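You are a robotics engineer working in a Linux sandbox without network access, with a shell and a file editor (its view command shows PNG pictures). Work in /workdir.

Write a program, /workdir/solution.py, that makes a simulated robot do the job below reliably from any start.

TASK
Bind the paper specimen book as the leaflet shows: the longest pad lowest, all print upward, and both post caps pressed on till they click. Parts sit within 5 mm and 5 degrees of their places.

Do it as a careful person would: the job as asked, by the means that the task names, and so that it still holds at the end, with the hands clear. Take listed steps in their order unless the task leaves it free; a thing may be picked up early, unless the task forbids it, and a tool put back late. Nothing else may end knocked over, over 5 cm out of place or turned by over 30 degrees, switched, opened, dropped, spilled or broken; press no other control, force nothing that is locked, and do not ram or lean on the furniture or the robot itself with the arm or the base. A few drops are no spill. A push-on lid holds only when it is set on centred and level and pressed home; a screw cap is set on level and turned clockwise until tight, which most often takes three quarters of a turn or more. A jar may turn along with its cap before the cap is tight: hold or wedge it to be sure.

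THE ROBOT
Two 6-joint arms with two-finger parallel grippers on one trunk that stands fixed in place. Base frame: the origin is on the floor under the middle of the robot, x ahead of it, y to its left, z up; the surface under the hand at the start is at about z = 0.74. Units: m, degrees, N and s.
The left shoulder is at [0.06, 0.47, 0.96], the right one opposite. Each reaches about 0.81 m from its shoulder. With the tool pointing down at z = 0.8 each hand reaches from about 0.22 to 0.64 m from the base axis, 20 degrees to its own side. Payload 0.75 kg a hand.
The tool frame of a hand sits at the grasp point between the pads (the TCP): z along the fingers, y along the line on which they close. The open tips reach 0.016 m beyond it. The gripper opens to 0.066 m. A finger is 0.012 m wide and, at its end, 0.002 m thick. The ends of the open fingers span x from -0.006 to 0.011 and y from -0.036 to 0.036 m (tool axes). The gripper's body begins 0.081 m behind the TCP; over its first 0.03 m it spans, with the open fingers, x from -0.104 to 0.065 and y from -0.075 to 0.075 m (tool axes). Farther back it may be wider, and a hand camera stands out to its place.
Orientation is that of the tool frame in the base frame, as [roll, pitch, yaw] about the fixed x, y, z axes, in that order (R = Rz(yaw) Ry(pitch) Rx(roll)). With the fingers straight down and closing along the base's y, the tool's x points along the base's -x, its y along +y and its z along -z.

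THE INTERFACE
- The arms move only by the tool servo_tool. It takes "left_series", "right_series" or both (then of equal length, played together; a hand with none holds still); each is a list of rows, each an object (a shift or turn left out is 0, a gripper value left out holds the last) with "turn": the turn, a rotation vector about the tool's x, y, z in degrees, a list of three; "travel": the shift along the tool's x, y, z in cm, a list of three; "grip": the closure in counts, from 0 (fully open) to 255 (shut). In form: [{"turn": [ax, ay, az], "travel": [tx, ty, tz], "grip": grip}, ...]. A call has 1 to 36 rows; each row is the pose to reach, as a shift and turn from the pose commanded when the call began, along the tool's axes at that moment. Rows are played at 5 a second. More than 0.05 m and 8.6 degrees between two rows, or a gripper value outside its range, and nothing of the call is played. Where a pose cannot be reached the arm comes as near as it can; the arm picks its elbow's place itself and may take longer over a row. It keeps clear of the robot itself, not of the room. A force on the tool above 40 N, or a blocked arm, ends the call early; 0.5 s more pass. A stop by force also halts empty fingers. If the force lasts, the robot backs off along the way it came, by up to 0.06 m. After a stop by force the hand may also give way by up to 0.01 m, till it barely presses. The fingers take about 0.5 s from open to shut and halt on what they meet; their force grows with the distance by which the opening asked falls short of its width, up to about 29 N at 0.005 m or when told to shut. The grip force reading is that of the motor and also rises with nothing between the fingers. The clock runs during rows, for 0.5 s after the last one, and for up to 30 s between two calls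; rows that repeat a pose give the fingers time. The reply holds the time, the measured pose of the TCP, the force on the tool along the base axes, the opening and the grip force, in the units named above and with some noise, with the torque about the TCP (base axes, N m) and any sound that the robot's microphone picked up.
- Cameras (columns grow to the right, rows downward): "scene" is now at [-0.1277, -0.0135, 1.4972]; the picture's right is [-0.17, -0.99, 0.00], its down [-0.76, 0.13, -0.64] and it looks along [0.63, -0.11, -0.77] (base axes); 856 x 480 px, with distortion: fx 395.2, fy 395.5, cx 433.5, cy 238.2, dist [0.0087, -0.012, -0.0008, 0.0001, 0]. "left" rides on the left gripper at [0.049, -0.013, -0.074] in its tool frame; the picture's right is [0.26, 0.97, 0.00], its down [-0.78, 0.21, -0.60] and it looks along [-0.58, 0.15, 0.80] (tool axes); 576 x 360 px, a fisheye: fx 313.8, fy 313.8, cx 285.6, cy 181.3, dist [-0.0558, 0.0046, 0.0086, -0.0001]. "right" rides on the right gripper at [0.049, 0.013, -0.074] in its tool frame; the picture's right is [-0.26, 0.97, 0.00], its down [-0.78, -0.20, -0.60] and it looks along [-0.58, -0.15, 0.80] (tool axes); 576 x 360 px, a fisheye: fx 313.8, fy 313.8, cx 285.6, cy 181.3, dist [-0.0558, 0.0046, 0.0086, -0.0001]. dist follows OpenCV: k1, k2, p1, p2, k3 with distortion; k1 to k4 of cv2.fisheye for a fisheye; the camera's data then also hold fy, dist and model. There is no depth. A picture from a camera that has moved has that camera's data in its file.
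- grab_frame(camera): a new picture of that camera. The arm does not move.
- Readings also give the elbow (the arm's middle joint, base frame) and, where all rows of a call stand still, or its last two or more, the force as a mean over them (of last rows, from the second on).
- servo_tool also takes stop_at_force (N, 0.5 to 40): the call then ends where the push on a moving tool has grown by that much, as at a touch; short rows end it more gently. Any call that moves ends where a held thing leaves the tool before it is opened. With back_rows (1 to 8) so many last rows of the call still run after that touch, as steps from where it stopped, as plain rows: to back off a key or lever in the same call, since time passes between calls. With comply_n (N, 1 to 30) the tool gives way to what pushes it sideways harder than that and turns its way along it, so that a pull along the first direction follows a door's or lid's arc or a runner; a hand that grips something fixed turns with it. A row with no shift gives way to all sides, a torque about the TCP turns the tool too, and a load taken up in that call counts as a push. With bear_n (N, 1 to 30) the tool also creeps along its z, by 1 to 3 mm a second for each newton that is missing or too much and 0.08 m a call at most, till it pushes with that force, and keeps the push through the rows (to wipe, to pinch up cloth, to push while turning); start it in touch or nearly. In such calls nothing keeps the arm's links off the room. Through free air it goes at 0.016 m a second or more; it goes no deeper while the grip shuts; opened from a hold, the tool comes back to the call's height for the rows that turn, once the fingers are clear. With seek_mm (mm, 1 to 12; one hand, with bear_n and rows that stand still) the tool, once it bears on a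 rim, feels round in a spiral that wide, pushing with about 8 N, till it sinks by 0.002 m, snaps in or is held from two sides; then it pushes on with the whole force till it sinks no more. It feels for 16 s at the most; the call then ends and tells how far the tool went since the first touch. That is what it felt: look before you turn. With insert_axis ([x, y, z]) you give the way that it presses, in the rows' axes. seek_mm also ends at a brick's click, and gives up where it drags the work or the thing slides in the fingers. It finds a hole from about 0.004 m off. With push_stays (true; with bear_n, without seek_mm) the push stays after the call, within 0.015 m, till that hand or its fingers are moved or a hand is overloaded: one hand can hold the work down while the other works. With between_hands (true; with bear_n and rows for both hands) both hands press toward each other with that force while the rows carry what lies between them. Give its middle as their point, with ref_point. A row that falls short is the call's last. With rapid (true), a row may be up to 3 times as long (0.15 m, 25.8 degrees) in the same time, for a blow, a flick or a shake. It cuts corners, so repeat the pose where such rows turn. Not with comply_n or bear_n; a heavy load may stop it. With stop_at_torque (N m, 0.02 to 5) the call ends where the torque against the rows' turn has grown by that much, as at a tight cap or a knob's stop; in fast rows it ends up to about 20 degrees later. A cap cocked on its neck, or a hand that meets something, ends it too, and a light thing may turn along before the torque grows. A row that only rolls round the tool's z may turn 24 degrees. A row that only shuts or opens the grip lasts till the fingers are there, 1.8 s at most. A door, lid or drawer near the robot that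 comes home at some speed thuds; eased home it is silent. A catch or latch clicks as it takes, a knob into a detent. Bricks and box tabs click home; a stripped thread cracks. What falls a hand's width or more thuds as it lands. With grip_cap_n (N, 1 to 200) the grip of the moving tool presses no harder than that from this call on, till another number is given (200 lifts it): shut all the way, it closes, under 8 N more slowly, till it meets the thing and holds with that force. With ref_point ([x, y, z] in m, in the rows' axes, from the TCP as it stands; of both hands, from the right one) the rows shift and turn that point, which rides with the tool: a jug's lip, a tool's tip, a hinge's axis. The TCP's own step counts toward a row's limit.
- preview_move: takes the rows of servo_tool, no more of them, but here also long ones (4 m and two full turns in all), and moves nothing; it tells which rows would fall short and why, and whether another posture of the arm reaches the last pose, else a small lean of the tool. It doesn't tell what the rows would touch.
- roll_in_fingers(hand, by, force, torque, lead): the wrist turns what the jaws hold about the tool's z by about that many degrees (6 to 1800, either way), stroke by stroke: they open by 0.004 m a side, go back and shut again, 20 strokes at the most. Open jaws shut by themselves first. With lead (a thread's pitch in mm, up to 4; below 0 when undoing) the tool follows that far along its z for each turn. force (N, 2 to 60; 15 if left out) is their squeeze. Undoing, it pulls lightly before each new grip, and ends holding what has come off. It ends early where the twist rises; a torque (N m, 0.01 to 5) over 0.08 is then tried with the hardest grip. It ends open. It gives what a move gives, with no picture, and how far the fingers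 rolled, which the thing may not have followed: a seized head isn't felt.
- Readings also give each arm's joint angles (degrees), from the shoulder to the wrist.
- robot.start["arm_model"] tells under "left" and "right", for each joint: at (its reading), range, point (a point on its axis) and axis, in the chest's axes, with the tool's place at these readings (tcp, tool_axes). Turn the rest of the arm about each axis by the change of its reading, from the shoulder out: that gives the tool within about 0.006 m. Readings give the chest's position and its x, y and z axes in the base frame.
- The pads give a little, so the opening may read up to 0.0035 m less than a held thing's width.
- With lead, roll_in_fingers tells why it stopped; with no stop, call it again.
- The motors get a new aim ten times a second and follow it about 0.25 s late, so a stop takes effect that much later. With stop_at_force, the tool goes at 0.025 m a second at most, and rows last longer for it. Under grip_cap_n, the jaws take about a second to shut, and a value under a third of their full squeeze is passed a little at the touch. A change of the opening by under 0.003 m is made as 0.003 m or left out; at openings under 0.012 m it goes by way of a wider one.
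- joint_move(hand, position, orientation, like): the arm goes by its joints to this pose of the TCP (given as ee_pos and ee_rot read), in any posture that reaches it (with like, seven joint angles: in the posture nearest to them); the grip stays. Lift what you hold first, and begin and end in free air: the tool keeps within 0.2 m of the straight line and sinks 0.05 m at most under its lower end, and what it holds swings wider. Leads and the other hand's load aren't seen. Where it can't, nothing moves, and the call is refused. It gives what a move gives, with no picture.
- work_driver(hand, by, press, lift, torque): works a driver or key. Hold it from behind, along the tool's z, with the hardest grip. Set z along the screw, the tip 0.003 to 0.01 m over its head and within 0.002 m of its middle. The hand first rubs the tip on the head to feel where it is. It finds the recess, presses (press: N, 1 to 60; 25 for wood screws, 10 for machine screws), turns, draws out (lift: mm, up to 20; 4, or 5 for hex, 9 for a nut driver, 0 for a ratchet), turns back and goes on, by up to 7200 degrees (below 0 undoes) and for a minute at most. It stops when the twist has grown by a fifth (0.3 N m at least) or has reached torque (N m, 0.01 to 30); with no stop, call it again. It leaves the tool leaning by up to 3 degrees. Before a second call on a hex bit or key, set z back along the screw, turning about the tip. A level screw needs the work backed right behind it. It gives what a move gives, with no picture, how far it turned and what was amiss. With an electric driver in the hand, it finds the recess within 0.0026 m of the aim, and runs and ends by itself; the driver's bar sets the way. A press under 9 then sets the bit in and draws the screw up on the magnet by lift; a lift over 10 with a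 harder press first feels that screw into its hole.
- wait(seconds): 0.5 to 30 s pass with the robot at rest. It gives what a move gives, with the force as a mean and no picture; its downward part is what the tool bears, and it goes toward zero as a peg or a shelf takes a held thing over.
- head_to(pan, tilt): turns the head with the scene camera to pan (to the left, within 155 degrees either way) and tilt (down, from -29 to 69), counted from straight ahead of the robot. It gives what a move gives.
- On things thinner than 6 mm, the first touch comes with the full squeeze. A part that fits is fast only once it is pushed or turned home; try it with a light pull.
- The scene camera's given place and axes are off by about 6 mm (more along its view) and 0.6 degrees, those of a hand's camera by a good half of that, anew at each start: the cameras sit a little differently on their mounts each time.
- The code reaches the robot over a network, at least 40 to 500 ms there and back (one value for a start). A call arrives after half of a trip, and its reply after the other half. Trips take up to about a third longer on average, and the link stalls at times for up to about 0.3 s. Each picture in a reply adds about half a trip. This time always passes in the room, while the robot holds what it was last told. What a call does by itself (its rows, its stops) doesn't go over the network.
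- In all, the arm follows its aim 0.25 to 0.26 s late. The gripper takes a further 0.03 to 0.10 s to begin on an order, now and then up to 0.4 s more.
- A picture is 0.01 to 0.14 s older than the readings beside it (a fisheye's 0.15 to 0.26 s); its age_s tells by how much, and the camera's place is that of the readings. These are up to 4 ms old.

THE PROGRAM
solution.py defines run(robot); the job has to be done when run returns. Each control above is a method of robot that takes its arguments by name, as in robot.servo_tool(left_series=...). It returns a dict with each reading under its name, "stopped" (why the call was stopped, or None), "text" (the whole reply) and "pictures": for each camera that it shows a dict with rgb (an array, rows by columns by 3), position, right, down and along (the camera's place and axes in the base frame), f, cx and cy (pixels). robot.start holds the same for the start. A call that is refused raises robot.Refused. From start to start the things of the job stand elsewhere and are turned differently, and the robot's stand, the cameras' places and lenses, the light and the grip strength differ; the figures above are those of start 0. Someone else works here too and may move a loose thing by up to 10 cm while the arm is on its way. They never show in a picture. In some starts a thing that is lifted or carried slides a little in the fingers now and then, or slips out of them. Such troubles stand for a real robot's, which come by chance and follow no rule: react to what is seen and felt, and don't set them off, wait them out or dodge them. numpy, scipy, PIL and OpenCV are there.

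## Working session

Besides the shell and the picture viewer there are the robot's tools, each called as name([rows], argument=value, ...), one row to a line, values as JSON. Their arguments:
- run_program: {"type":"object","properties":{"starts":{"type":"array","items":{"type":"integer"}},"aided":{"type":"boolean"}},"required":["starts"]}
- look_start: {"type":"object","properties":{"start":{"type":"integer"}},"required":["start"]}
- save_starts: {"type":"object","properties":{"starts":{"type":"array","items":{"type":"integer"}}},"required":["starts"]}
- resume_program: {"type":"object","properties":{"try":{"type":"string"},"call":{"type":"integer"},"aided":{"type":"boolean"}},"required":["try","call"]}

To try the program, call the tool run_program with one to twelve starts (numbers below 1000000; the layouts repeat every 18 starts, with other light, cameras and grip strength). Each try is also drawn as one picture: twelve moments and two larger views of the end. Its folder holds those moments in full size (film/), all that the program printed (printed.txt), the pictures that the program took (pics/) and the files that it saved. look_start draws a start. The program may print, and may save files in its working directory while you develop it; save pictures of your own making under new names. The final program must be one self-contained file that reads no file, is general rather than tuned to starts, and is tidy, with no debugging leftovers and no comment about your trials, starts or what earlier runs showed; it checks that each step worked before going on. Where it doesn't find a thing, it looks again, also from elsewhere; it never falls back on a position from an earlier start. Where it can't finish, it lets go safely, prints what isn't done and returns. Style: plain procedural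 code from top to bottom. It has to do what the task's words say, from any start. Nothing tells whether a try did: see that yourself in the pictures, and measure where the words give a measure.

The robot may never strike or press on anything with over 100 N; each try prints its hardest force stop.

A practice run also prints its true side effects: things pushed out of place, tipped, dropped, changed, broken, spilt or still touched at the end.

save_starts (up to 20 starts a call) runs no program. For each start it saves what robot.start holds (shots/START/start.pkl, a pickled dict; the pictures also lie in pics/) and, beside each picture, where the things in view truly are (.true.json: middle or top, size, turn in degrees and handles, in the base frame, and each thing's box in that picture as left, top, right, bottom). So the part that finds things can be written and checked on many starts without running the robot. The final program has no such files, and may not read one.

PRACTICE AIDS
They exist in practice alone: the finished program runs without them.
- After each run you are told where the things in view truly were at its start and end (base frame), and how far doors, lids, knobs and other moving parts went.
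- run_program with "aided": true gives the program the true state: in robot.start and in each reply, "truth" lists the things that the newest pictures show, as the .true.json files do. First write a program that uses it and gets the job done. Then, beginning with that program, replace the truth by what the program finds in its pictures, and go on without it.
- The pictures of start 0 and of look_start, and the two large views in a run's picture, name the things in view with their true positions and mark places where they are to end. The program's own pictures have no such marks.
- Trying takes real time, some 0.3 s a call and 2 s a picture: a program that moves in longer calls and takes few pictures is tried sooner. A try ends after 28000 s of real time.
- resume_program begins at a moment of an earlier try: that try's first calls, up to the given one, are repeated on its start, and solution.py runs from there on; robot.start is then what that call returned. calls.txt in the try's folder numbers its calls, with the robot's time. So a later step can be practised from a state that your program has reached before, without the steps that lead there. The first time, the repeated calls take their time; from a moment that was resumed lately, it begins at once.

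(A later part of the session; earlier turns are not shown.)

```bash
cd /workdir; pgrep -fa fuzz.py; wc -l /tmp/fuzz1.txt; grep -E "CRASH|STUCK|LOOP" /tmp/fuzz1.txt | head -30; tail -5 /tmp/fuzz1.txt; wc -l src/p?.py; awk 'length>100' src/p?.py | head
```

```text
0 /tmp/fuzz1.txt
  283 src/p1.py
  360 src/p2.py
  315 src/p3.py
  169 src/p4.py
  250 src/p5.py
  368 src/p6.py
 1745 total
```

```bash
cd /workdir; cat src/p1.py src/p2.py
```

```text
"""Bind the paper specimen book.

The head camera finds the parts. The hand cameras match their edges to a model, which also
calibrates the arms. Each part is brought within reach, threaded on the posts and checked;
the caps are pressed on last. Lengths are in metres and angles in radians.
"""
import re
from collections import Counter
from contextlib import suppress
from types import SimpleNamespace

import cv2
import numpy as np
from scipy.linalg import block_diag
from scipy.spatial.transform import Rotation

MM, DEG = 1e-3, np.pi / 180
inv, norm = np.linalg.inv, np.linalg.norm

# A part's frame lies on its underside, midway between the holes; x points to the tail.
TABLE = 0.74
WIDTH, LEAD, HOLE_Y, HOLE_RADIUS = 56 * MM, 12 * MM, 17.1 * MM, 2.9 * MM
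POST_TOP, POST_RADIUS, PRINT_FROM_TAIL = 70 * MM, 2.5 * MM, 3.4 * MM
CAP_RADIUS, CAP_WALL, CAP_HEIGHT, REST_HEIGHT = 9 * MM, 10 * MM, 12 * MM, 12 * MM
# In the leaflet's order: name, kind, length and thickness (mm), and RGB less that of the table.
LAYERS = [
    ("back board", "board", 204, 3, (-33, -17, 18)),
    ("green pad", "pad", 200, 8, (46, 68, 43)),
    ("pink pad", "pad", 181, 8, (98, 59, 75)),
    ("blue pad", "pad", 162, 8, (50, 66, 89)),
    ("yellow pad", "pad", 143, 8, (101, 88, 22)),
    ("orange pad", "pad", 124, 8, (98, 54, 2)),
    ("white pad", "pad", 105, 8, (96, 89, 92)),
    ("front cover", "cover", 86, 3, (-32, -18, 12)),
    ("spine bar", "bar", 24, 8, (67, -28, -31)),
]

UPPER_ARM, FOREARM, HAND = 0.3058, 0.300, 0.200
FULL_OPENING, TIP_Z, TIP_X = 66 * MM, 16 * MM, 5 * MM


class Record(SimpleNamespace):
    __eq__, __ne__, __hash__ = object.__eq__, object.__ne__, object.__hash__


class Setback(Exception):
    """A step did not work, so that the scene has to be looked at afresh."""


# ---------------------------------------------------------------- geometry

def spin_about(axis, angle):
    """Rotation matrices about a coordinate axis, for one angle or an array of them."""
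    i, j = (axis + 1) % 3, (axis + 2) % 3
    R = np.zeros(np.shape(angle) + (3, 3))
    R[..., axis, axis] = 1
    R[..., i, i] = R[..., j, j] = np.cos(angle)
    R[..., j, i] = np.sin(angle)
    R[..., i, j] = -R[..., j, i]
    return R


def pose(position=(0, 0, 0), R=np.eye(3)):
    T = np.eye(4)
    T[:3, :3], T[:3, 3] = R, position
    return T


def flat(x, y, z, yaw=0.0):
    return pose((x, y, z), spin_about(2, yaw))


def pointing_down(yaw, pitch=0.0):
    """Tool axes: the hand camera looks towards yaw, and pitch swings the fingers that way."""
    return spin_about(2, yaw) @ spin_about(1, np.pi - pitch)


def nudge(six):
    return pose(six[:3], cv2.Rodrigues(np.array(six[3:], float))[0])


def as_six(T):
    return np.r_[T[:3, 3], Rotation.from_matrix(T[:3, :3]).as_rotvec()]


def apply(T, points):
    """Move points by a pose, or a list of points by each of an array of poses."""
    if T.ndim == 2:
        return np.asarray(points) @ T[:3, :3].T + T[:3, 3]
    return points @ np.swapaxes(T[:, :3, :3], 1, 2) + T[:, None, :3, 3]


def raised(T, height):
    return pose((0, 0, height)) @ T


def yaw_of(T):
    return np.arctan2(T[1, 0], T[0, 0])


def tilt_of(T):
    return np.arccos(min(1.0, T[2, 2]))


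def lattice(*axes):
    return np.stack(np.meshgrid(*axes, indexing="ij"), -1).reshape(-1, len(axes))


def spread(shift, turn):
    """Standard deviations of a pose, from mm and degrees (one value, or one for each axis)."""
    return np.r_[np.ones(3) * shift * MM, np.ones(3) * turn * DEG]


# ---------------------------------------------------------------- arm kinematics

def forward(arm, q):
    """Tool pose for azimuth, shoulder lean, elbow bend, forearm roll, wrist pitch and spin."""
    upper = spin_about(2, q[0]) @ spin_about(1, q[1])
    fore = upper @ spin_about(1, q[2])
    R = fore @ spin_about(2, q[3]) @ spin_about(1, q[4]) @ spin_about(2, q[5])
    return pose(arm.shoulder + UPPER_ARM * upper[:, 2] + FOREARM * fore[:, 2] + HAND * R[:, 2], R)


def joints_for(arm, T):
    """Joint angles for one tool pose or an array of them; the elbow is straight if too far."""
    wrist = T[..., :3, 3] - HAND * T[..., :3, 2] - arm.shoulder
    cosine = ((wrist ** 2).sum(-1) - UPPER_ARM ** 2 - FOREARM ** 2) / (2 * UPPER_ARM * FOREARM)
    bend = np.arccos(np.clip(cosine, -1, 1))
    lean = (np.arctan2(norm(wrist[..., :2], axis=-1), wrist[..., 2])
            - np.arctan2(FOREARM * np.sin(bend), UPPER_ARM + FOREARM * np.cos(bend)))
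    azimuth = np.arctan2(wrist[..., 1], wrist[..., 0])
    M = spin_about(1, -lean - bend) @ spin_about(2, -azimuth) @ T[..., :3, :3]
    return np.stack([azimuth, lean, bend, np.arctan2(M[..., 1, 2], M[..., 0, 2]),
                     np.arccos(np.clip(M[..., 2, 2], -1, 1)),
                     np.arctan2(M[..., 2, 1], -M[..., 2, 0])], -1)


def wrist_radius(q):
    return UPPER_ARM * np.sin(q[..., 1]) + FOREARM * np.sin(q[..., 1] + q[..., 2])


def joint_errors(q, calibration):
    """How far the joints truly stand from their readings: offsets, and sag under the weight."""
    errors, forearm = np.zeros(q.shape) + calibration[:6], q[..., 1] + q[..., 2]
    errors[..., 1] += calibration[6] * (wrist_radius(q) / 0.5 - 1)
    errors[..., 2] += calibration[7] * (np.sin(forearm) - 0.8)
    errors[..., 4] += calibration[8] * np.sin(forearm + q[..., 4])
    return errors


# ---------------------------------------------------------------- belief
# One Kalman filter (job.x, job.P) holds the errors of the arms, of their cameras and of the
# parts' poses. A body hangs on a parent: on nothing, on the board or on an arm.

ARM_DRIFT = spread(1.2, 0.3)
LYING = spread([4, 4, 0.2], [0.1, 0.1, 3])
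ASKEW = spread([4, 4, 5], [5, 4, 3])


def new_slot(job, sigma):
    job.x = np.r_[job.x, np.zeros(len(sigma))]
    job.P = block_diag(job.P, np.diag(np.square(sigma)))
    return np.arange(len(job.x) - len(sigma), len(job.x))


def new_body(job, kind, sigma, parent=None, anchor=np.eye(4), **more):
    return Record(kind=kind, slot=new_slot(job, sigma), parent=parent, anchor=anchor, **more)


def where(body, x):
    if body is None:
        return np.eye(4)
    own = x[body.slot]
    if body.kind == "arm":
        return forward(body, body.q + joint_errors(body.q, own)) @ nudge(own[9:])
    return where(body.parent, x) @ body.anchor @ nudge(own)


def sensitivity(body, x):
    """How the body shifts and turns about the base origin with each entry of the state."""
    J = np.zeros((6, len(x)))
    back, link = inv(where(body, x)), body
    while link is not None:
        for i in link.slot:
            moved = x.copy()
            moved[i] += 1e-6
            D = where(body, moved) @ back
            J[:, i] = np.r_[D[:3, 3], D[2, 1], D[0, 2], D[1, 0]] / 1e-6
        link = link.parent
    return J


def assume(job, part, T, sigma, parent=None):
    """Forget what was known of a part and take it to be at T, give or take sigma."""
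    part.parent, part.anchor = parent, inv(where(parent, job.x)) @ T
    part.known, part.binder = True, None
    job.x[part.slot] = job.P[part.slot] = job.P[:, part.slot] = 0
    loosen(job, part, sigma)


def loosen(job, part, sigma, frame=np.eye(4)):
    """Allow that a part has moved by sigma along and about the axes of a frame within it."""
    R = frame[:3, :3]
    motions = np.block([[R, np.cross(frame[:3, 3], R.T).T], [0 * R, R]]) * sigma
    job.P[np.ix_(part.slot, part.slot)] += motions @ motions.T


def note_pose(job, arm, reading):
    """Take in a reading of the tool pose. The arm's local error drifts as it travels."""
    step = as_six(inv(forward(arm, arm.q)) @ reading)
    keep = np.exp(-(norm(step[:3]) + 0.1 * norm(step[3:])) / 0.15)
    local = arm.slot[9:]
    job.x[local] *= keep
    job.P[local] *= keep
    job.P[:, local] *= keep
    job.P[local, local] += (1 - keep ** 2) * ARM_DRIFT ** 2
    arm.q = joints_for(arm, reading)


def note_touch(job, body, points, height):
    """Take in that the lowest of these points of a body rests at this height."""
    x, y, z = min(apply(where(body, job.x), points), key=lambda point: point[2])
    slope = np.array([0, 0, 1, y, -x, 0]) @ sensitivity(body, job.x)
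    gain = job.P @ slope / (slope @ job.P @ slope + (0.3 * MM) ** 2)
    job.x, job.P = job.x + gain * (height - z), job.P - np.outer(gain, slope @ job.P)


def read_pose(reply, side):
    turn = Rotation.from_euler("xyz", reply[side + "_ee_rot"], degrees=True)
    return pose(reply[side + "_ee_pos"], turn.as_matrix())


def picture_pose(picture):
    axes = np.transpose([picture["right"], picture["down"], picture["along"]])
    return pose(picture["position"], Rotation.from_matrix(axes).as_matrix())


def new_arm(job, side):
    """An arm with its camera and fingers. Its errors are those of joint_errors, and a drift."""
    sigma = np.r_[np.array([3, 2.5, 2.5, 5, 2.5, 2.5, 0.7, 0.7, 0.5]) * DEG, ARM_DRIFT]
    arm = new_body(job, "arm", sigma, name=side, grip=0, held=None, load=0.0, parked=False,
                   calibrated=False, lag=np.zeros((2, 6)),
                   shoulder=np.array([0.06, 0.47 if side == "left" else -0.47, 0.96]))
    start = job.robot.start
    arm.aim = read_pose(start, side)
    arm.q, arm.way = joints_for(arm, arm.aim), np.zeros(6)
    arm.opening = start[side + "_opening"]
    mount = inv(arm.aim) @ picture_pose(start["pictures"][side])
    arm.camera = new_body(job, "camera", spread([2.5, 2.5, 3.5], 0.35), arm, mount)
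    arm.fingers = new_body(job, "fingers", spread(0.2, 0.1), arm, name="fingers",
                           rim=finger_rim())
    return arm


def new_part(job, name, kind, low, high, shade=None, seat=0.0, side=0.0):
    """A part with its bounds, its colour, and how high and how far aside it sits in the book."""
    return new_body(job, kind, LYING, name=name, low=np.array(low), high=np.array(high),
                    shade=shade, seat=seat, side=side, known=False, bound=kind == "board",
                    home=kind == "board", dropped=False, on_book=False, tries=Counter())


def new_job(robot):
    """All that is known of the robot and the parts, which are listed in the order of binding."""
    job = Record(robot=robot, x=np.zeros(0), P=np.zeros((0, 0)), leaflet=None, table=None,
                 parts=[], clicked=False, rng=np.random.default_rng(0))
    job.head = new_body(job, "camera", spread(6, 0.6))
    job.arms = [new_arm(job, side) for side in ("left", "right")]
    height = 0.0
    for name, kind, length, thickness, shade in LAYERS:
        high = (length * MM - LEAD, WIDTH / 2, thickness * MM)
        job.parts.append(new_part(job, name, kind, (-LEAD, -WIDTH / 2, 0), high, shade, height))
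        height += (thickness + 0.07) * MM
    for name, side in (("first cap", -HOLE_Y), ("second cap", HOLE_Y)):
        job.parts.append(new_part(job, name, "cap", (-CAP_RADIUS, -CAP_RADIUS, 0),
                                  (CAP_RADIUS, CAP_RADIUS, CAP_HEIGHT), None, height + MM, side))
    for part in job.parts:
        part.rim = cap_rim() if part.kind == "cap" else layer_rim(part, posts=part.bound)
    job.board = job.top = job.parts[0]
    job.rest = new_part(job, "cover rest", "rest", (-2 * MM, -18 * MM, -REST_HEIGHT),
                        (66 * MM, 18 * MM, 0))
    return job


# ---------------------------------------------------------------- pictures

def project(picture, points):
    """Pixels of points given in the camera's frame."""
    x, y, z = np.moveaxis(points, -1, 0)
    k = picture["dist"]
    if picture["model"] == "fisheye":
        r = np.hypot(x, y) + 1e-12
        angle = np.arctan2(r, z)
        bent = angle * np.polyval([k[3], k[2], k[1], k[0], 1], np.minimum(angle, 1.5) ** 2)
        u, v = x * bent / r, y * bent / r
    else:
        a, b = x / np.maximum(z, 1e-3), y / np.maximum(z, 1e-3)
        r2 = np.minimum(a * a + b * b, 3)
        scale = np.polyval([k[4], k[1], k[0], 1], r2)
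        u = a * scale + 2 * k[2] * a * b + k[3] * (r2 + 2 * a * a)
        v = b * scale + 2 * k[3] * a * b + k[2] * (r2 + 2 * b * b)
    return np.stack([picture["f"] * u + picture["cx"], picture["fy"] * v + picture["cy"]], -1)


def sample(image, pixels):
    """Image values at a list or a table of pixels; zero outside of the image."""
    table = np.clip(pixels, -9, 3000).astype(np.float32).reshape(-1, pixels.shape[-2], 2)
    values = cv2.remap(image, table[..., 0], table[..., 1], cv2.INTER_LINEAR)
    return values.reshape(pixels.shape[:-1] + image.shape[2:])


def blurred(image):
    return {step: cv2.GaussianBlur(image, (0, 0), max(step, 0.6)) for step in SEARCH_STEPS}


def colour_distance(view, colours, shade):
    """How unlike a shade these colours are; brightness and saturation count for little."""
    expected = np.minimum(view.table + np.float32(shade), 255) - view.table
    seen = colours - view.table
    hue, seen_hue = expected - expected.mean(), seen - seen.mean(-1, keepdims=True)
    saturation = np.clip(seen_hue @ hue / (hue @ hue + 1e-6), 0.7, 1.2)
    return np.hypot(norm(seen_hue - saturation[..., None] * hue, axis=-1),
                    0.3 * (seen.mean(-1) - expected.mean()))


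def hidden(job, x, eye, points, seen=None, margin=1.5 * MM):
    """Which points lie behind some part other than the one that is seen."""
    covered = np.zeros(len(points), bool)
    for part in job.parts + [job.rest]:
        if part.known and part is not seen:
            back = inv(where(part, x))
            start = apply(back, eye)
            ray = apply(back, points) - start + 1e-12
            grow = np.array([margin, margin, -0.8 * MM])
            ends = (np.array([part.low - grow, part.high + grow])[:, None] - start) / ray
            enter, leave = ends.min(0).max(1), ends.max(0).min(1)
            covered |= (enter < leave) & (enter < 1) & (leave > 0)
    return covered


def finger_corners(opening, sign, back, flare=0.17):
    """Points round a finger's cross-sections at these distances from its tip (tool frame).

    The finger flares away from the hand's camera, which sees only a part of that.
    """
    return np.array([(x, sign * (opening / 2 + y), TIP_Z - b) for b in back
                     for x in (-0.5 * MM - flare * b, 0, 10.3 * MM + 0.25 * b)
                     for y in (0, 2 * MM + 0.4 * b)])


def new_view(job, picture, camera):
    """Prepare a picture: where it is clear of the fingers, and the colour of the table in it."""
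    rgb = picture["rgb"].astype(np.float32)
    view = Record(picture=picture, camera=camera, clear=np.ones(rgb.shape[:2], np.float32),
                  scaled=blurred(rgb),
                  unprinted=blurred(cv2.morphologyEx(rgb, cv2.MORPH_CLOSE, np.ones((7, 7)))))
    view.rgb = view.scaled[0.5]
    eye, arm = where(camera, job.x), camera.parent
    for sign in (-1, 1) if arm else ():
        corners = finger_corners(arm.opening, sign, np.arange(0, 0.121, 0.01))
        pixels = project(picture, apply(inv(eye) @ where(arm, job.x), corners))
        hull = cv2.convexHull(pixels.round().astype(np.int32))
        cv2.fillConvexPoly(view.clear, hull, 0)
        cv2.polylines(view.clear, [hull], True, 0, 4)
    spots = lattice(np.arange(0.25, 0.65, 0.01), np.arange(-0.5, 0.5, 0.01), [TABLE])
    spots = spots[on_map(job.table, spots) if job.table is not None else abs(spots[:, 1]) < 0.3]
    pixels = project(picture, apply(inv(eye), spots))
    shown = (sample(view.clear, pixels) > 0.99) & ~hidden(job, job.x, eye[:3, 3], spots)
    colours = sample(view.rgb, pixels)[shown]
    colours = colours[colours.min(1) > 70]
    view.table = np.median(colours if len(colours) > 10 else rgb.reshape(-1, 3), 0)
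    return view


# ---------------------------------------------------------------- matching edges

SIDE, HEAD, TAIL, PRINT, HOLE, FOOT, POST = range(7)
SEARCH_STEPS = (4, 2, 1, 0.5)
STEPS_ACROSS = np.arange(-24, 25)


def edge(kind, points, along, outward, radius=0.0, slack=0.0):
    """An edge of a model. With a radius it is one flank of a rod; slack is its inaccuracy."""
    count = len(points)
    return dict(point=np.array(points, float), along=np.ones((count, 3)) * along,
                outward=np.ones((count, 3)) * outward, kind=np.full(count, kind),
                radius=np.full(count, radius), slack=np.full(count, slack))


def ring(kind, centre, radius, count, sense=1, slack=0.0, arc=2 * np.pi):
    radial = spin_about(2, np.pi + arc * ((np.arange(count) + 0.5) / count - 0.5))[:, :, 0]
    return edge(kind, centre + radius * radial, np.cross((0, 0, 1), radial), sense * radial,
                slack=slack)


def new_rim(edges):
    rim = Record(**{key: np.concatenate([e[key] for e in edges]) for key in edges[0]})
    rim.group = np.repeat(np.arange(len(edges)), [len(e["kind"]) for e in edges])
    return rim


def layer_rim(part, posts):
    """The edges of a layer's top, those of its foot in the same order, and its holes or posts."""
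    tail, top = part.high[0], part.high[2]
    across = np.arange(-25, 26, 2.5) * MM
    lengthwise = -LEAD + 2 * MM + (tail + LEAD - 4 * MM) * np.linspace(
        0, 1, 12 if part.kind == "bar" else 44) ** (1 if part.kind == "bar" else 1.6)
    edges = []
    for height, side, ends, slack in ((top, SIDE, (HEAD, TAIL), 0), (0, FOOT, [FOOT] * 2, 1e-4)):
        for sign, x, end in zip((-1, 1), (-LEAD, tail), ends):
            edges += [edge(end, lattice([x], across, [height]), (0, 1, 0), (sign, 0, 0), 0, slack),
                      edge(side, lattice(lengthwise, [sign * WIDTH / 2], [height]), (1, 0, 0),
                           (0, sign, 0), 0, slack)]
    if part.kind == "pad":
        edges[2]["kind"][:] = PRINT
        edges[2]["point"][:, 0] -= PRINT_FROM_TAIL
    for y in (-HOLE_Y, HOLE_Y):
        if posts:
            axis = lattice([0], [y], np.arange(top + 3 * MM, 0.064 - part.seat, 0.002))
            edges += [edge(POST, axis, (0, 0, flank), 0, POST_RADIUS) for flank in (-1, 1)]
            edges.append(ring(HOLE, np.array([0, y, top]), POST_RADIUS if part.kind == "board"
                              else HOLE_RADIUS, 8, -1, 0.2 * MM, 140 * DEG))
        elif not part.bound:
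            edges.append(ring(HOLE, np.array([0, y, top]), HOLE_RADIUS, 16, -1))
    return new_rim(edges)


def cap_rim():
    return new_rim([ring(SIDE, np.array([0, 0, CAP_WALL]), CAP_RADIUS, 48, slack=0.3 * MM),
                    ring(FOOT, np.zeros(3), CAP_RADIUS, 48, slack=0.3 * MM)])


def finger_rim():
    """The outline of the open fingertips."""
    edges = []
    for sign in (-1, 1):
        tip = np.array([0, sign * FULL_OPENING / 2, TIP_Z])
        back = np.arange(1.5, 9)[:, None] * MM
        far, near = np.array([-0.17, 0, -1]), np.array([0.25, sign * 0.27, -1])
        edges += [edge(SIDE, tip + (-0.4 * MM, 0, 0) + back * far, far, (0, -sign, 0)),
                  edge(SIDE, tip + (10.3 * MM, 0, 0) + back * near, near, (1, 0, 0)),
                  edge(SIDE, tip + lattice(np.arange(2, 9) * MM, [0], [0]), (1, 0, 0),
                       (0, -sign, 0))]
    return new_rim(edges)


def predict_edges(view, x, body):
    """Pixels of a body's edge points, the normals there, and the shift along them per motion."""
    eye, T, rim = where(view.camera, x), where(body, x), body.rim
    points, along = apply(T, rim.point), rim.along @ T[:3, :3].T
    flank = np.cross(along, points - eye[:3, 3])
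    flank /= norm(flank, axis=1, keepdims=True)
    outward = np.where(rim.radius[:, None] > 0, flank, rim.outward @ T[:3, :3].T)
    points = points + rim.radius[:, None] * outward
    local = apply(inv(eye), points)
    pixels = project(view.picture, local)
    slope = np.stack([project(view.picture, local + 1e-6 * axis) - pixels
                      for axis in eye[:3, :3]], -1) / 1e-6
    tangent = np.einsum("nij,nj->ni", slope, along)
    normal = tangent[:, ::-1] * [1, -1] / (norm(tangent, axis=1, keepdims=True) + 1e-12)
    normal *= np.sign(np.einsum("ni,nij,nj->n", normal, slope, outward))[:, None]
    pull = np.einsum("ni,nij->nj", normal, slope)
    wall = -pull @ T[:3, 2] * np.ptp(rim.point[rim.kind != POST, 2]) * (body.kind != "fingers")
    return Record(points=points, pixels=pixels, normal=normal, gain=(pull * outward).sum(1),
                  wall=wall, merged=wall * ((wall > 0) & (wall <= 3) & (rim.kind <= TAIL)),
                  jacobian=np.hstack([pull, np.cross(points, pull)]))


def visible_edges(job, view, x, body, guess):
    """Which edge points the picture should show."""
    near = guess.pixels[:, None] + np.arange(-3, 4)[:, None] * guess.normal[:, None]
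    if body.kind == "fingers":
        return np.ones(len(near), bool)
    kind = body.rim.kind
    return ((sample(view.clear, near) > 0.99).all(1) & (guess.gain * MM > 0.4)
            & ((kind != FOOT) | (guess.wall > 3)) & ((kind != HOLE) | (guess.gain * MM > 1.2))
            & ~hidden(job, x, where(view.camera, x)[:3, 3], guess.points, body))


def rim_colours(job, view, x, part):
    """The colour of a layer's top next to each point of its rim.

    The head of a held or bound layer lies in the hand's shadow, so any colour counts there.
    """
    spots = lattice(np.linspace(part.low[0] + 3 * MM, part.high[0] - 3 * MM, 30),
                    np.linspace(-25 * MM, 25 * MM, 9), [part.high[2]])
    eye, points = where(view.camera, x), apply(where(part, x), spots)
    pixels = project(view.picture, apply(inv(eye), points))
    colours = sample(view.rgb, pixels)
    own = colour_distance(view, colours, part.shade)
    fits = own < np.minimum(34, colour_distance(view, colours, (0, 0, 0)))
    fits |= (spots[:, 0] < 0.06) & (part.parent is not None and part.kind == "pad")
    fits &= (sample(view.clear, pixels) > 0.99) & ~hidden(job, x, eye[:3, 3], points, part)
    if fits.any():
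        fits &= unlike(part, colours, np.median(colours[fits], 0))[0] < 1
    weights = (1 + ((part.rim.point[:, None] - spots) ** 2).sum(2) / 0.015 ** 2) ** -3 * fits
    usual = np.minimum(view.table + part.shade, 255)
    return (weights @ colours + 1e-9 * usual) / (weights.sum(1, keepdims=True) + 1e-9)


def unlike(part, colours, top):
    """How far colours differ from that of a layer's top in hue, and in hue and brightness.

    Glare may wash out some of the glossy bar, so that its saturation counts for less.
    """
    gloss = 2 if part.kind == "bar" else 1
    light, top_light = colours.mean(-1, keepdims=True) + 1, top.mean(-1, keepdims=True) + 1
    tint, top_tint = colours / light - 1, top / top_light - 1
    saturation = (tint * top_tint).sum(-1) / ((top_tint ** 2).sum(-1) + 1e-9)
    hue = norm(tint - np.clip(saturation, 0.8, 1.35 * gloss)[..., None] * top_tint, axis=-1)
    return hue / 0.16, np.hypot(hue / 0.12, np.log(light / top_light)[..., 0] / 0.18)


def edge_evidence(job, view, x, body, guess, step):
    """Across each predicted edge point: how the colour changes, and how like that edge it is.

    A wall that is too thin to be made out shows mostly by its foot. A pad's printed line has
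    plain paper before it; from afar it is taken together with the lettering.
    """
    across = step * STEPS_ACROSS + 0.6 * guess.merged[:, None]
    pixels = guess.pixels[:, None] + across[..., None] * guess.normal[:, None]
    profile, kind = sample(view.scaled[step], pixels), body.rim.kind[:, None]
    inner, outer = np.roll(profile, 3, 1), np.roll(profile, -3, 1)
    if body.kind == "pad":
        printed, image = body.rim.kind == PRINT, (view.unprinted if step > 1 else view.scaled)[step]
        depth = np.maximum(2.4 * MM * guess.gain, 3 * step)[:, None, None] * guess.normal[:, None]
        ink = profile[printed] = sample(image, pixels[printed])
        inner[printed] = np.minimum(np.roll(ink, 3, 1), sample(image, (pixels - depth)[printed]))
        outer[printed] = np.roll(ink, -3, 1)
    change = norm(np.roll(profile, -1, 1) - np.roll(profile, 1, 1), axis=2)
    if body.kind == "fingers":
        like = np.clip(3 - 4 * inner.max(2) / view.table.max(), 0, 1) * (
            outer.max(2) > inner.max(2))
    elif body.kind == "cap":
        like = np.ones_like(change)
    else:
        top = rim_colours(job, view, x, body)[:, None]
        inner_hue, inner_all = unlike(body, inner, top)
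        outer_hue, outer_all = unlike(body, outer, top)
        like = np.exp(-inner_all ** 2) * (outer_all > inner_all + 0.05)
        like *= np.exp(-outer_hue ** 2 * ((guess.wall[:, None] > 4 * step + 1) & (kind <= TAIL)))
        like = np.where(kind == FOOT, np.exp(-inner_hue ** 2) * (0.9 - 0.4 * np.exp(
            -outer_hue ** 2)), like)
        like = np.where(kind == HOLE, np.exp(-inner_hue ** 2) * (outer_all > inner_all), like)
        like = np.where(kind == POST, 0.7, like)
    if body.kind != "fingers":
        clear = sample(view.clear, pixels) > 0.99
        like = like * np.roll(clear, 3, 1) * np.roll(clear, -3, 1)
    like[:, np.abs(STEPS_ACROSS) > 20] = 0
    return change, like * change ** 2 / (change ** 2 + 9 ** 2)


def best_motion(rng, jacobian, evidence, doubt, mean):
    """The motion of a body that brings most edge points on to evidence, by guided sampling."""
    evidence = cv2.GaussianBlur(np.float32(evidence), (5, 1), 0.9)
    rows, firmness = np.arange(len(evidence)), inv(doubt)
    scatter = inv(firmness + jacobian.T @ jacobian / len(rows) / 7 ** 2)
    centre = np.zeros(6)
    for _ in range(6):
        tries = centre + rng.standard_normal((500, 6)) @ np.linalg.cholesky(scatter).T
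        tries[0] = centre
        columns = np.clip((tries @ jacobian.T).round(), -24, 24).astype(int) + 24
        surprise = np.einsum("ni,ij,nj->n", tries - mean, firmness, tries - mean)
        best = tries[np.argsort(0.4 * surprise - evidence[rows, columns].sum(1))[:30]]
        centre, scatter = best[0], 0.1 * scatter + np.cov(best.T)
    return centre


def fit_body(job, view, body):
    """Fit the belief to a body's edges, coarse to fine, without changing it yet."""
    x, prior, rim = job.x.copy(), inv(job.P), body.rim
    motion = sensitivity(body, x) - sensitivity(view.camera, x)
    doubt = motion @ job.P @ motion.T + 1e-12 * np.eye(6)
    guess = predict_edges(view, x, body)
    pull = guess.jacobian[visible_edges(job, view, x, body, guess)]
    blur = np.sqrt(np.einsum("ni,ij,nj->n", pull, doubt, pull).mean())
    for step in [s for s in SEARCH_STEPS if s <= 1 or 2.5 * s < blur] + [0.5]:
        asked = visible_edges(job, view, x, body, guess)
        if asked.sum() < 8:
            return None
        change, evidence = edge_evidence(job, view, x, body, guess, step)
        shift = guess.jacobian / step @ best_motion(
            job.rng, guess.jacobian[asked] / step, evidence[asked], doubt, motion @ (job.x - x))
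        score = (evidence * (change >= np.roll(change, 1, 1)) * (change >= np.roll(change, -1, 1))
                 * np.exp(-((STEPS_ACROSS - shift[:, None]) / 3) ** 2))
        best, good = np.clip(score.argmax(1), 2, 46), asked & (score.max(1) > 0.08)
        peak = np.take_along_axis(change, best[:, None] + np.arange(-2, 3), 1)
        peak = np.maximum(peak - 0.5 * peak[:, 2:3], 0) + 1e-9
        offset = step * (STEPS_ACROSS[best] + peak @ np.arange(-2, 3) / peak.sum(1))
        pixels = guess.pixels + offset[:, None] * guess.normal
        sigma = 0.6 * step + rim.slack * guess.gain + 0.25 * guess.merged + 0.3 * (rim.kind == POST)
        trust = good / (1 + np.bincount(rim.group, good)[rim.group] / 5) / sigma ** 2
        stray = offset - step * shift
        for _ in range(3):
            error = ((pixels - guess.pixels) * guess.normal).sum(1)
            weighted = guess.jacobian.T * trust / (1 + (stray / (3 * sigma)) ** 2) ** 2
            information = prior + motion.T @ (weighted @ guess.jacobian) @ motion
            x = x + np.linalg.solve(information, prior @ (job.x - x) + motion.T @ weighted @ error)
            guess = predict_edges(view, x, body)
            stray = ((pixels - guess.pixels) * guess.normal).sum(1)
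    good &= (np.abs(stray) < 0.7 + 1.5 * sigma) & (score.max(1) > 0.2)
    return Record(body=body, x=x, information=information, asked=asked, pixels=pixels, good=good)


def support(fit, *kinds):
    """The share of these edges that was found, by top or foot; nan if too little is in view."""
    foot = fit.body.rim.kind == FOOT
    asked, good = (flags | np.roll(flags & foot, -foot.sum()) for flags in (fit.asked, fit.good))
    asked &= np.isin(fit.body.rim.kind, kinds)
    return good[asked].mean() if asked.sum() >= 8 else np.nan


def convincing(fit):
    """Whether a fit has the marks that place its body lengthwise, and enough of its outline."""
    marks = np.nansum([weight * (support(fit, kind) - least) for kind, least, weight in (
        (HEAD, 0.35, 1), (HOLE, 0.4, 1), (POST, 0.6, 1), (TAIL, 0.5, 0.4), (PRINT, 0.5, 0.4))])
    lying_loose = fit.body.parent is None and fit.body.kind != "board"
    return (marks >= 0 and support(fit, SIDE, HEAD, TAIL, PRINT, POST) > 0.45
            and not support(fit, SIDE) < 0.45 - 0.15 * marks
            and not (lying_loose and support(fit, HOLE) < 0.4))


def pins_down(fit):
    """Whether a fit has edges that place its body both sideways and lengthwise."""
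    return fit.body.kind == "cap" or not np.isnan(
        support(fit, SIDE) + support(fit, HEAD, TAIL, PRINT, HOLE, POST))


def match_body(job, view, body, anew=False):
    """Update the belief from a body's edges. Returns the fit, or None if they aren't there."""
    fit = fit_body(job, view, body) if edges_in_view(job, view, body) >= 12 else None
    if fit is None or not convincing(fit) or (anew and not pins_down(fit)):
        return None
    if (fit.x - job.x) @ np.linalg.solve(job.P, fit.x - job.x) > 40:
        return None
    job.x, job.P = fit.x, inv(fit.information)
    job.P = (job.P + job.P.T) / 2
    return fit


def edges_in_view(job, view, body):
    return visible_edges(job, view, job.x, body, predict_edges(view, job.x, body)).sum()
```

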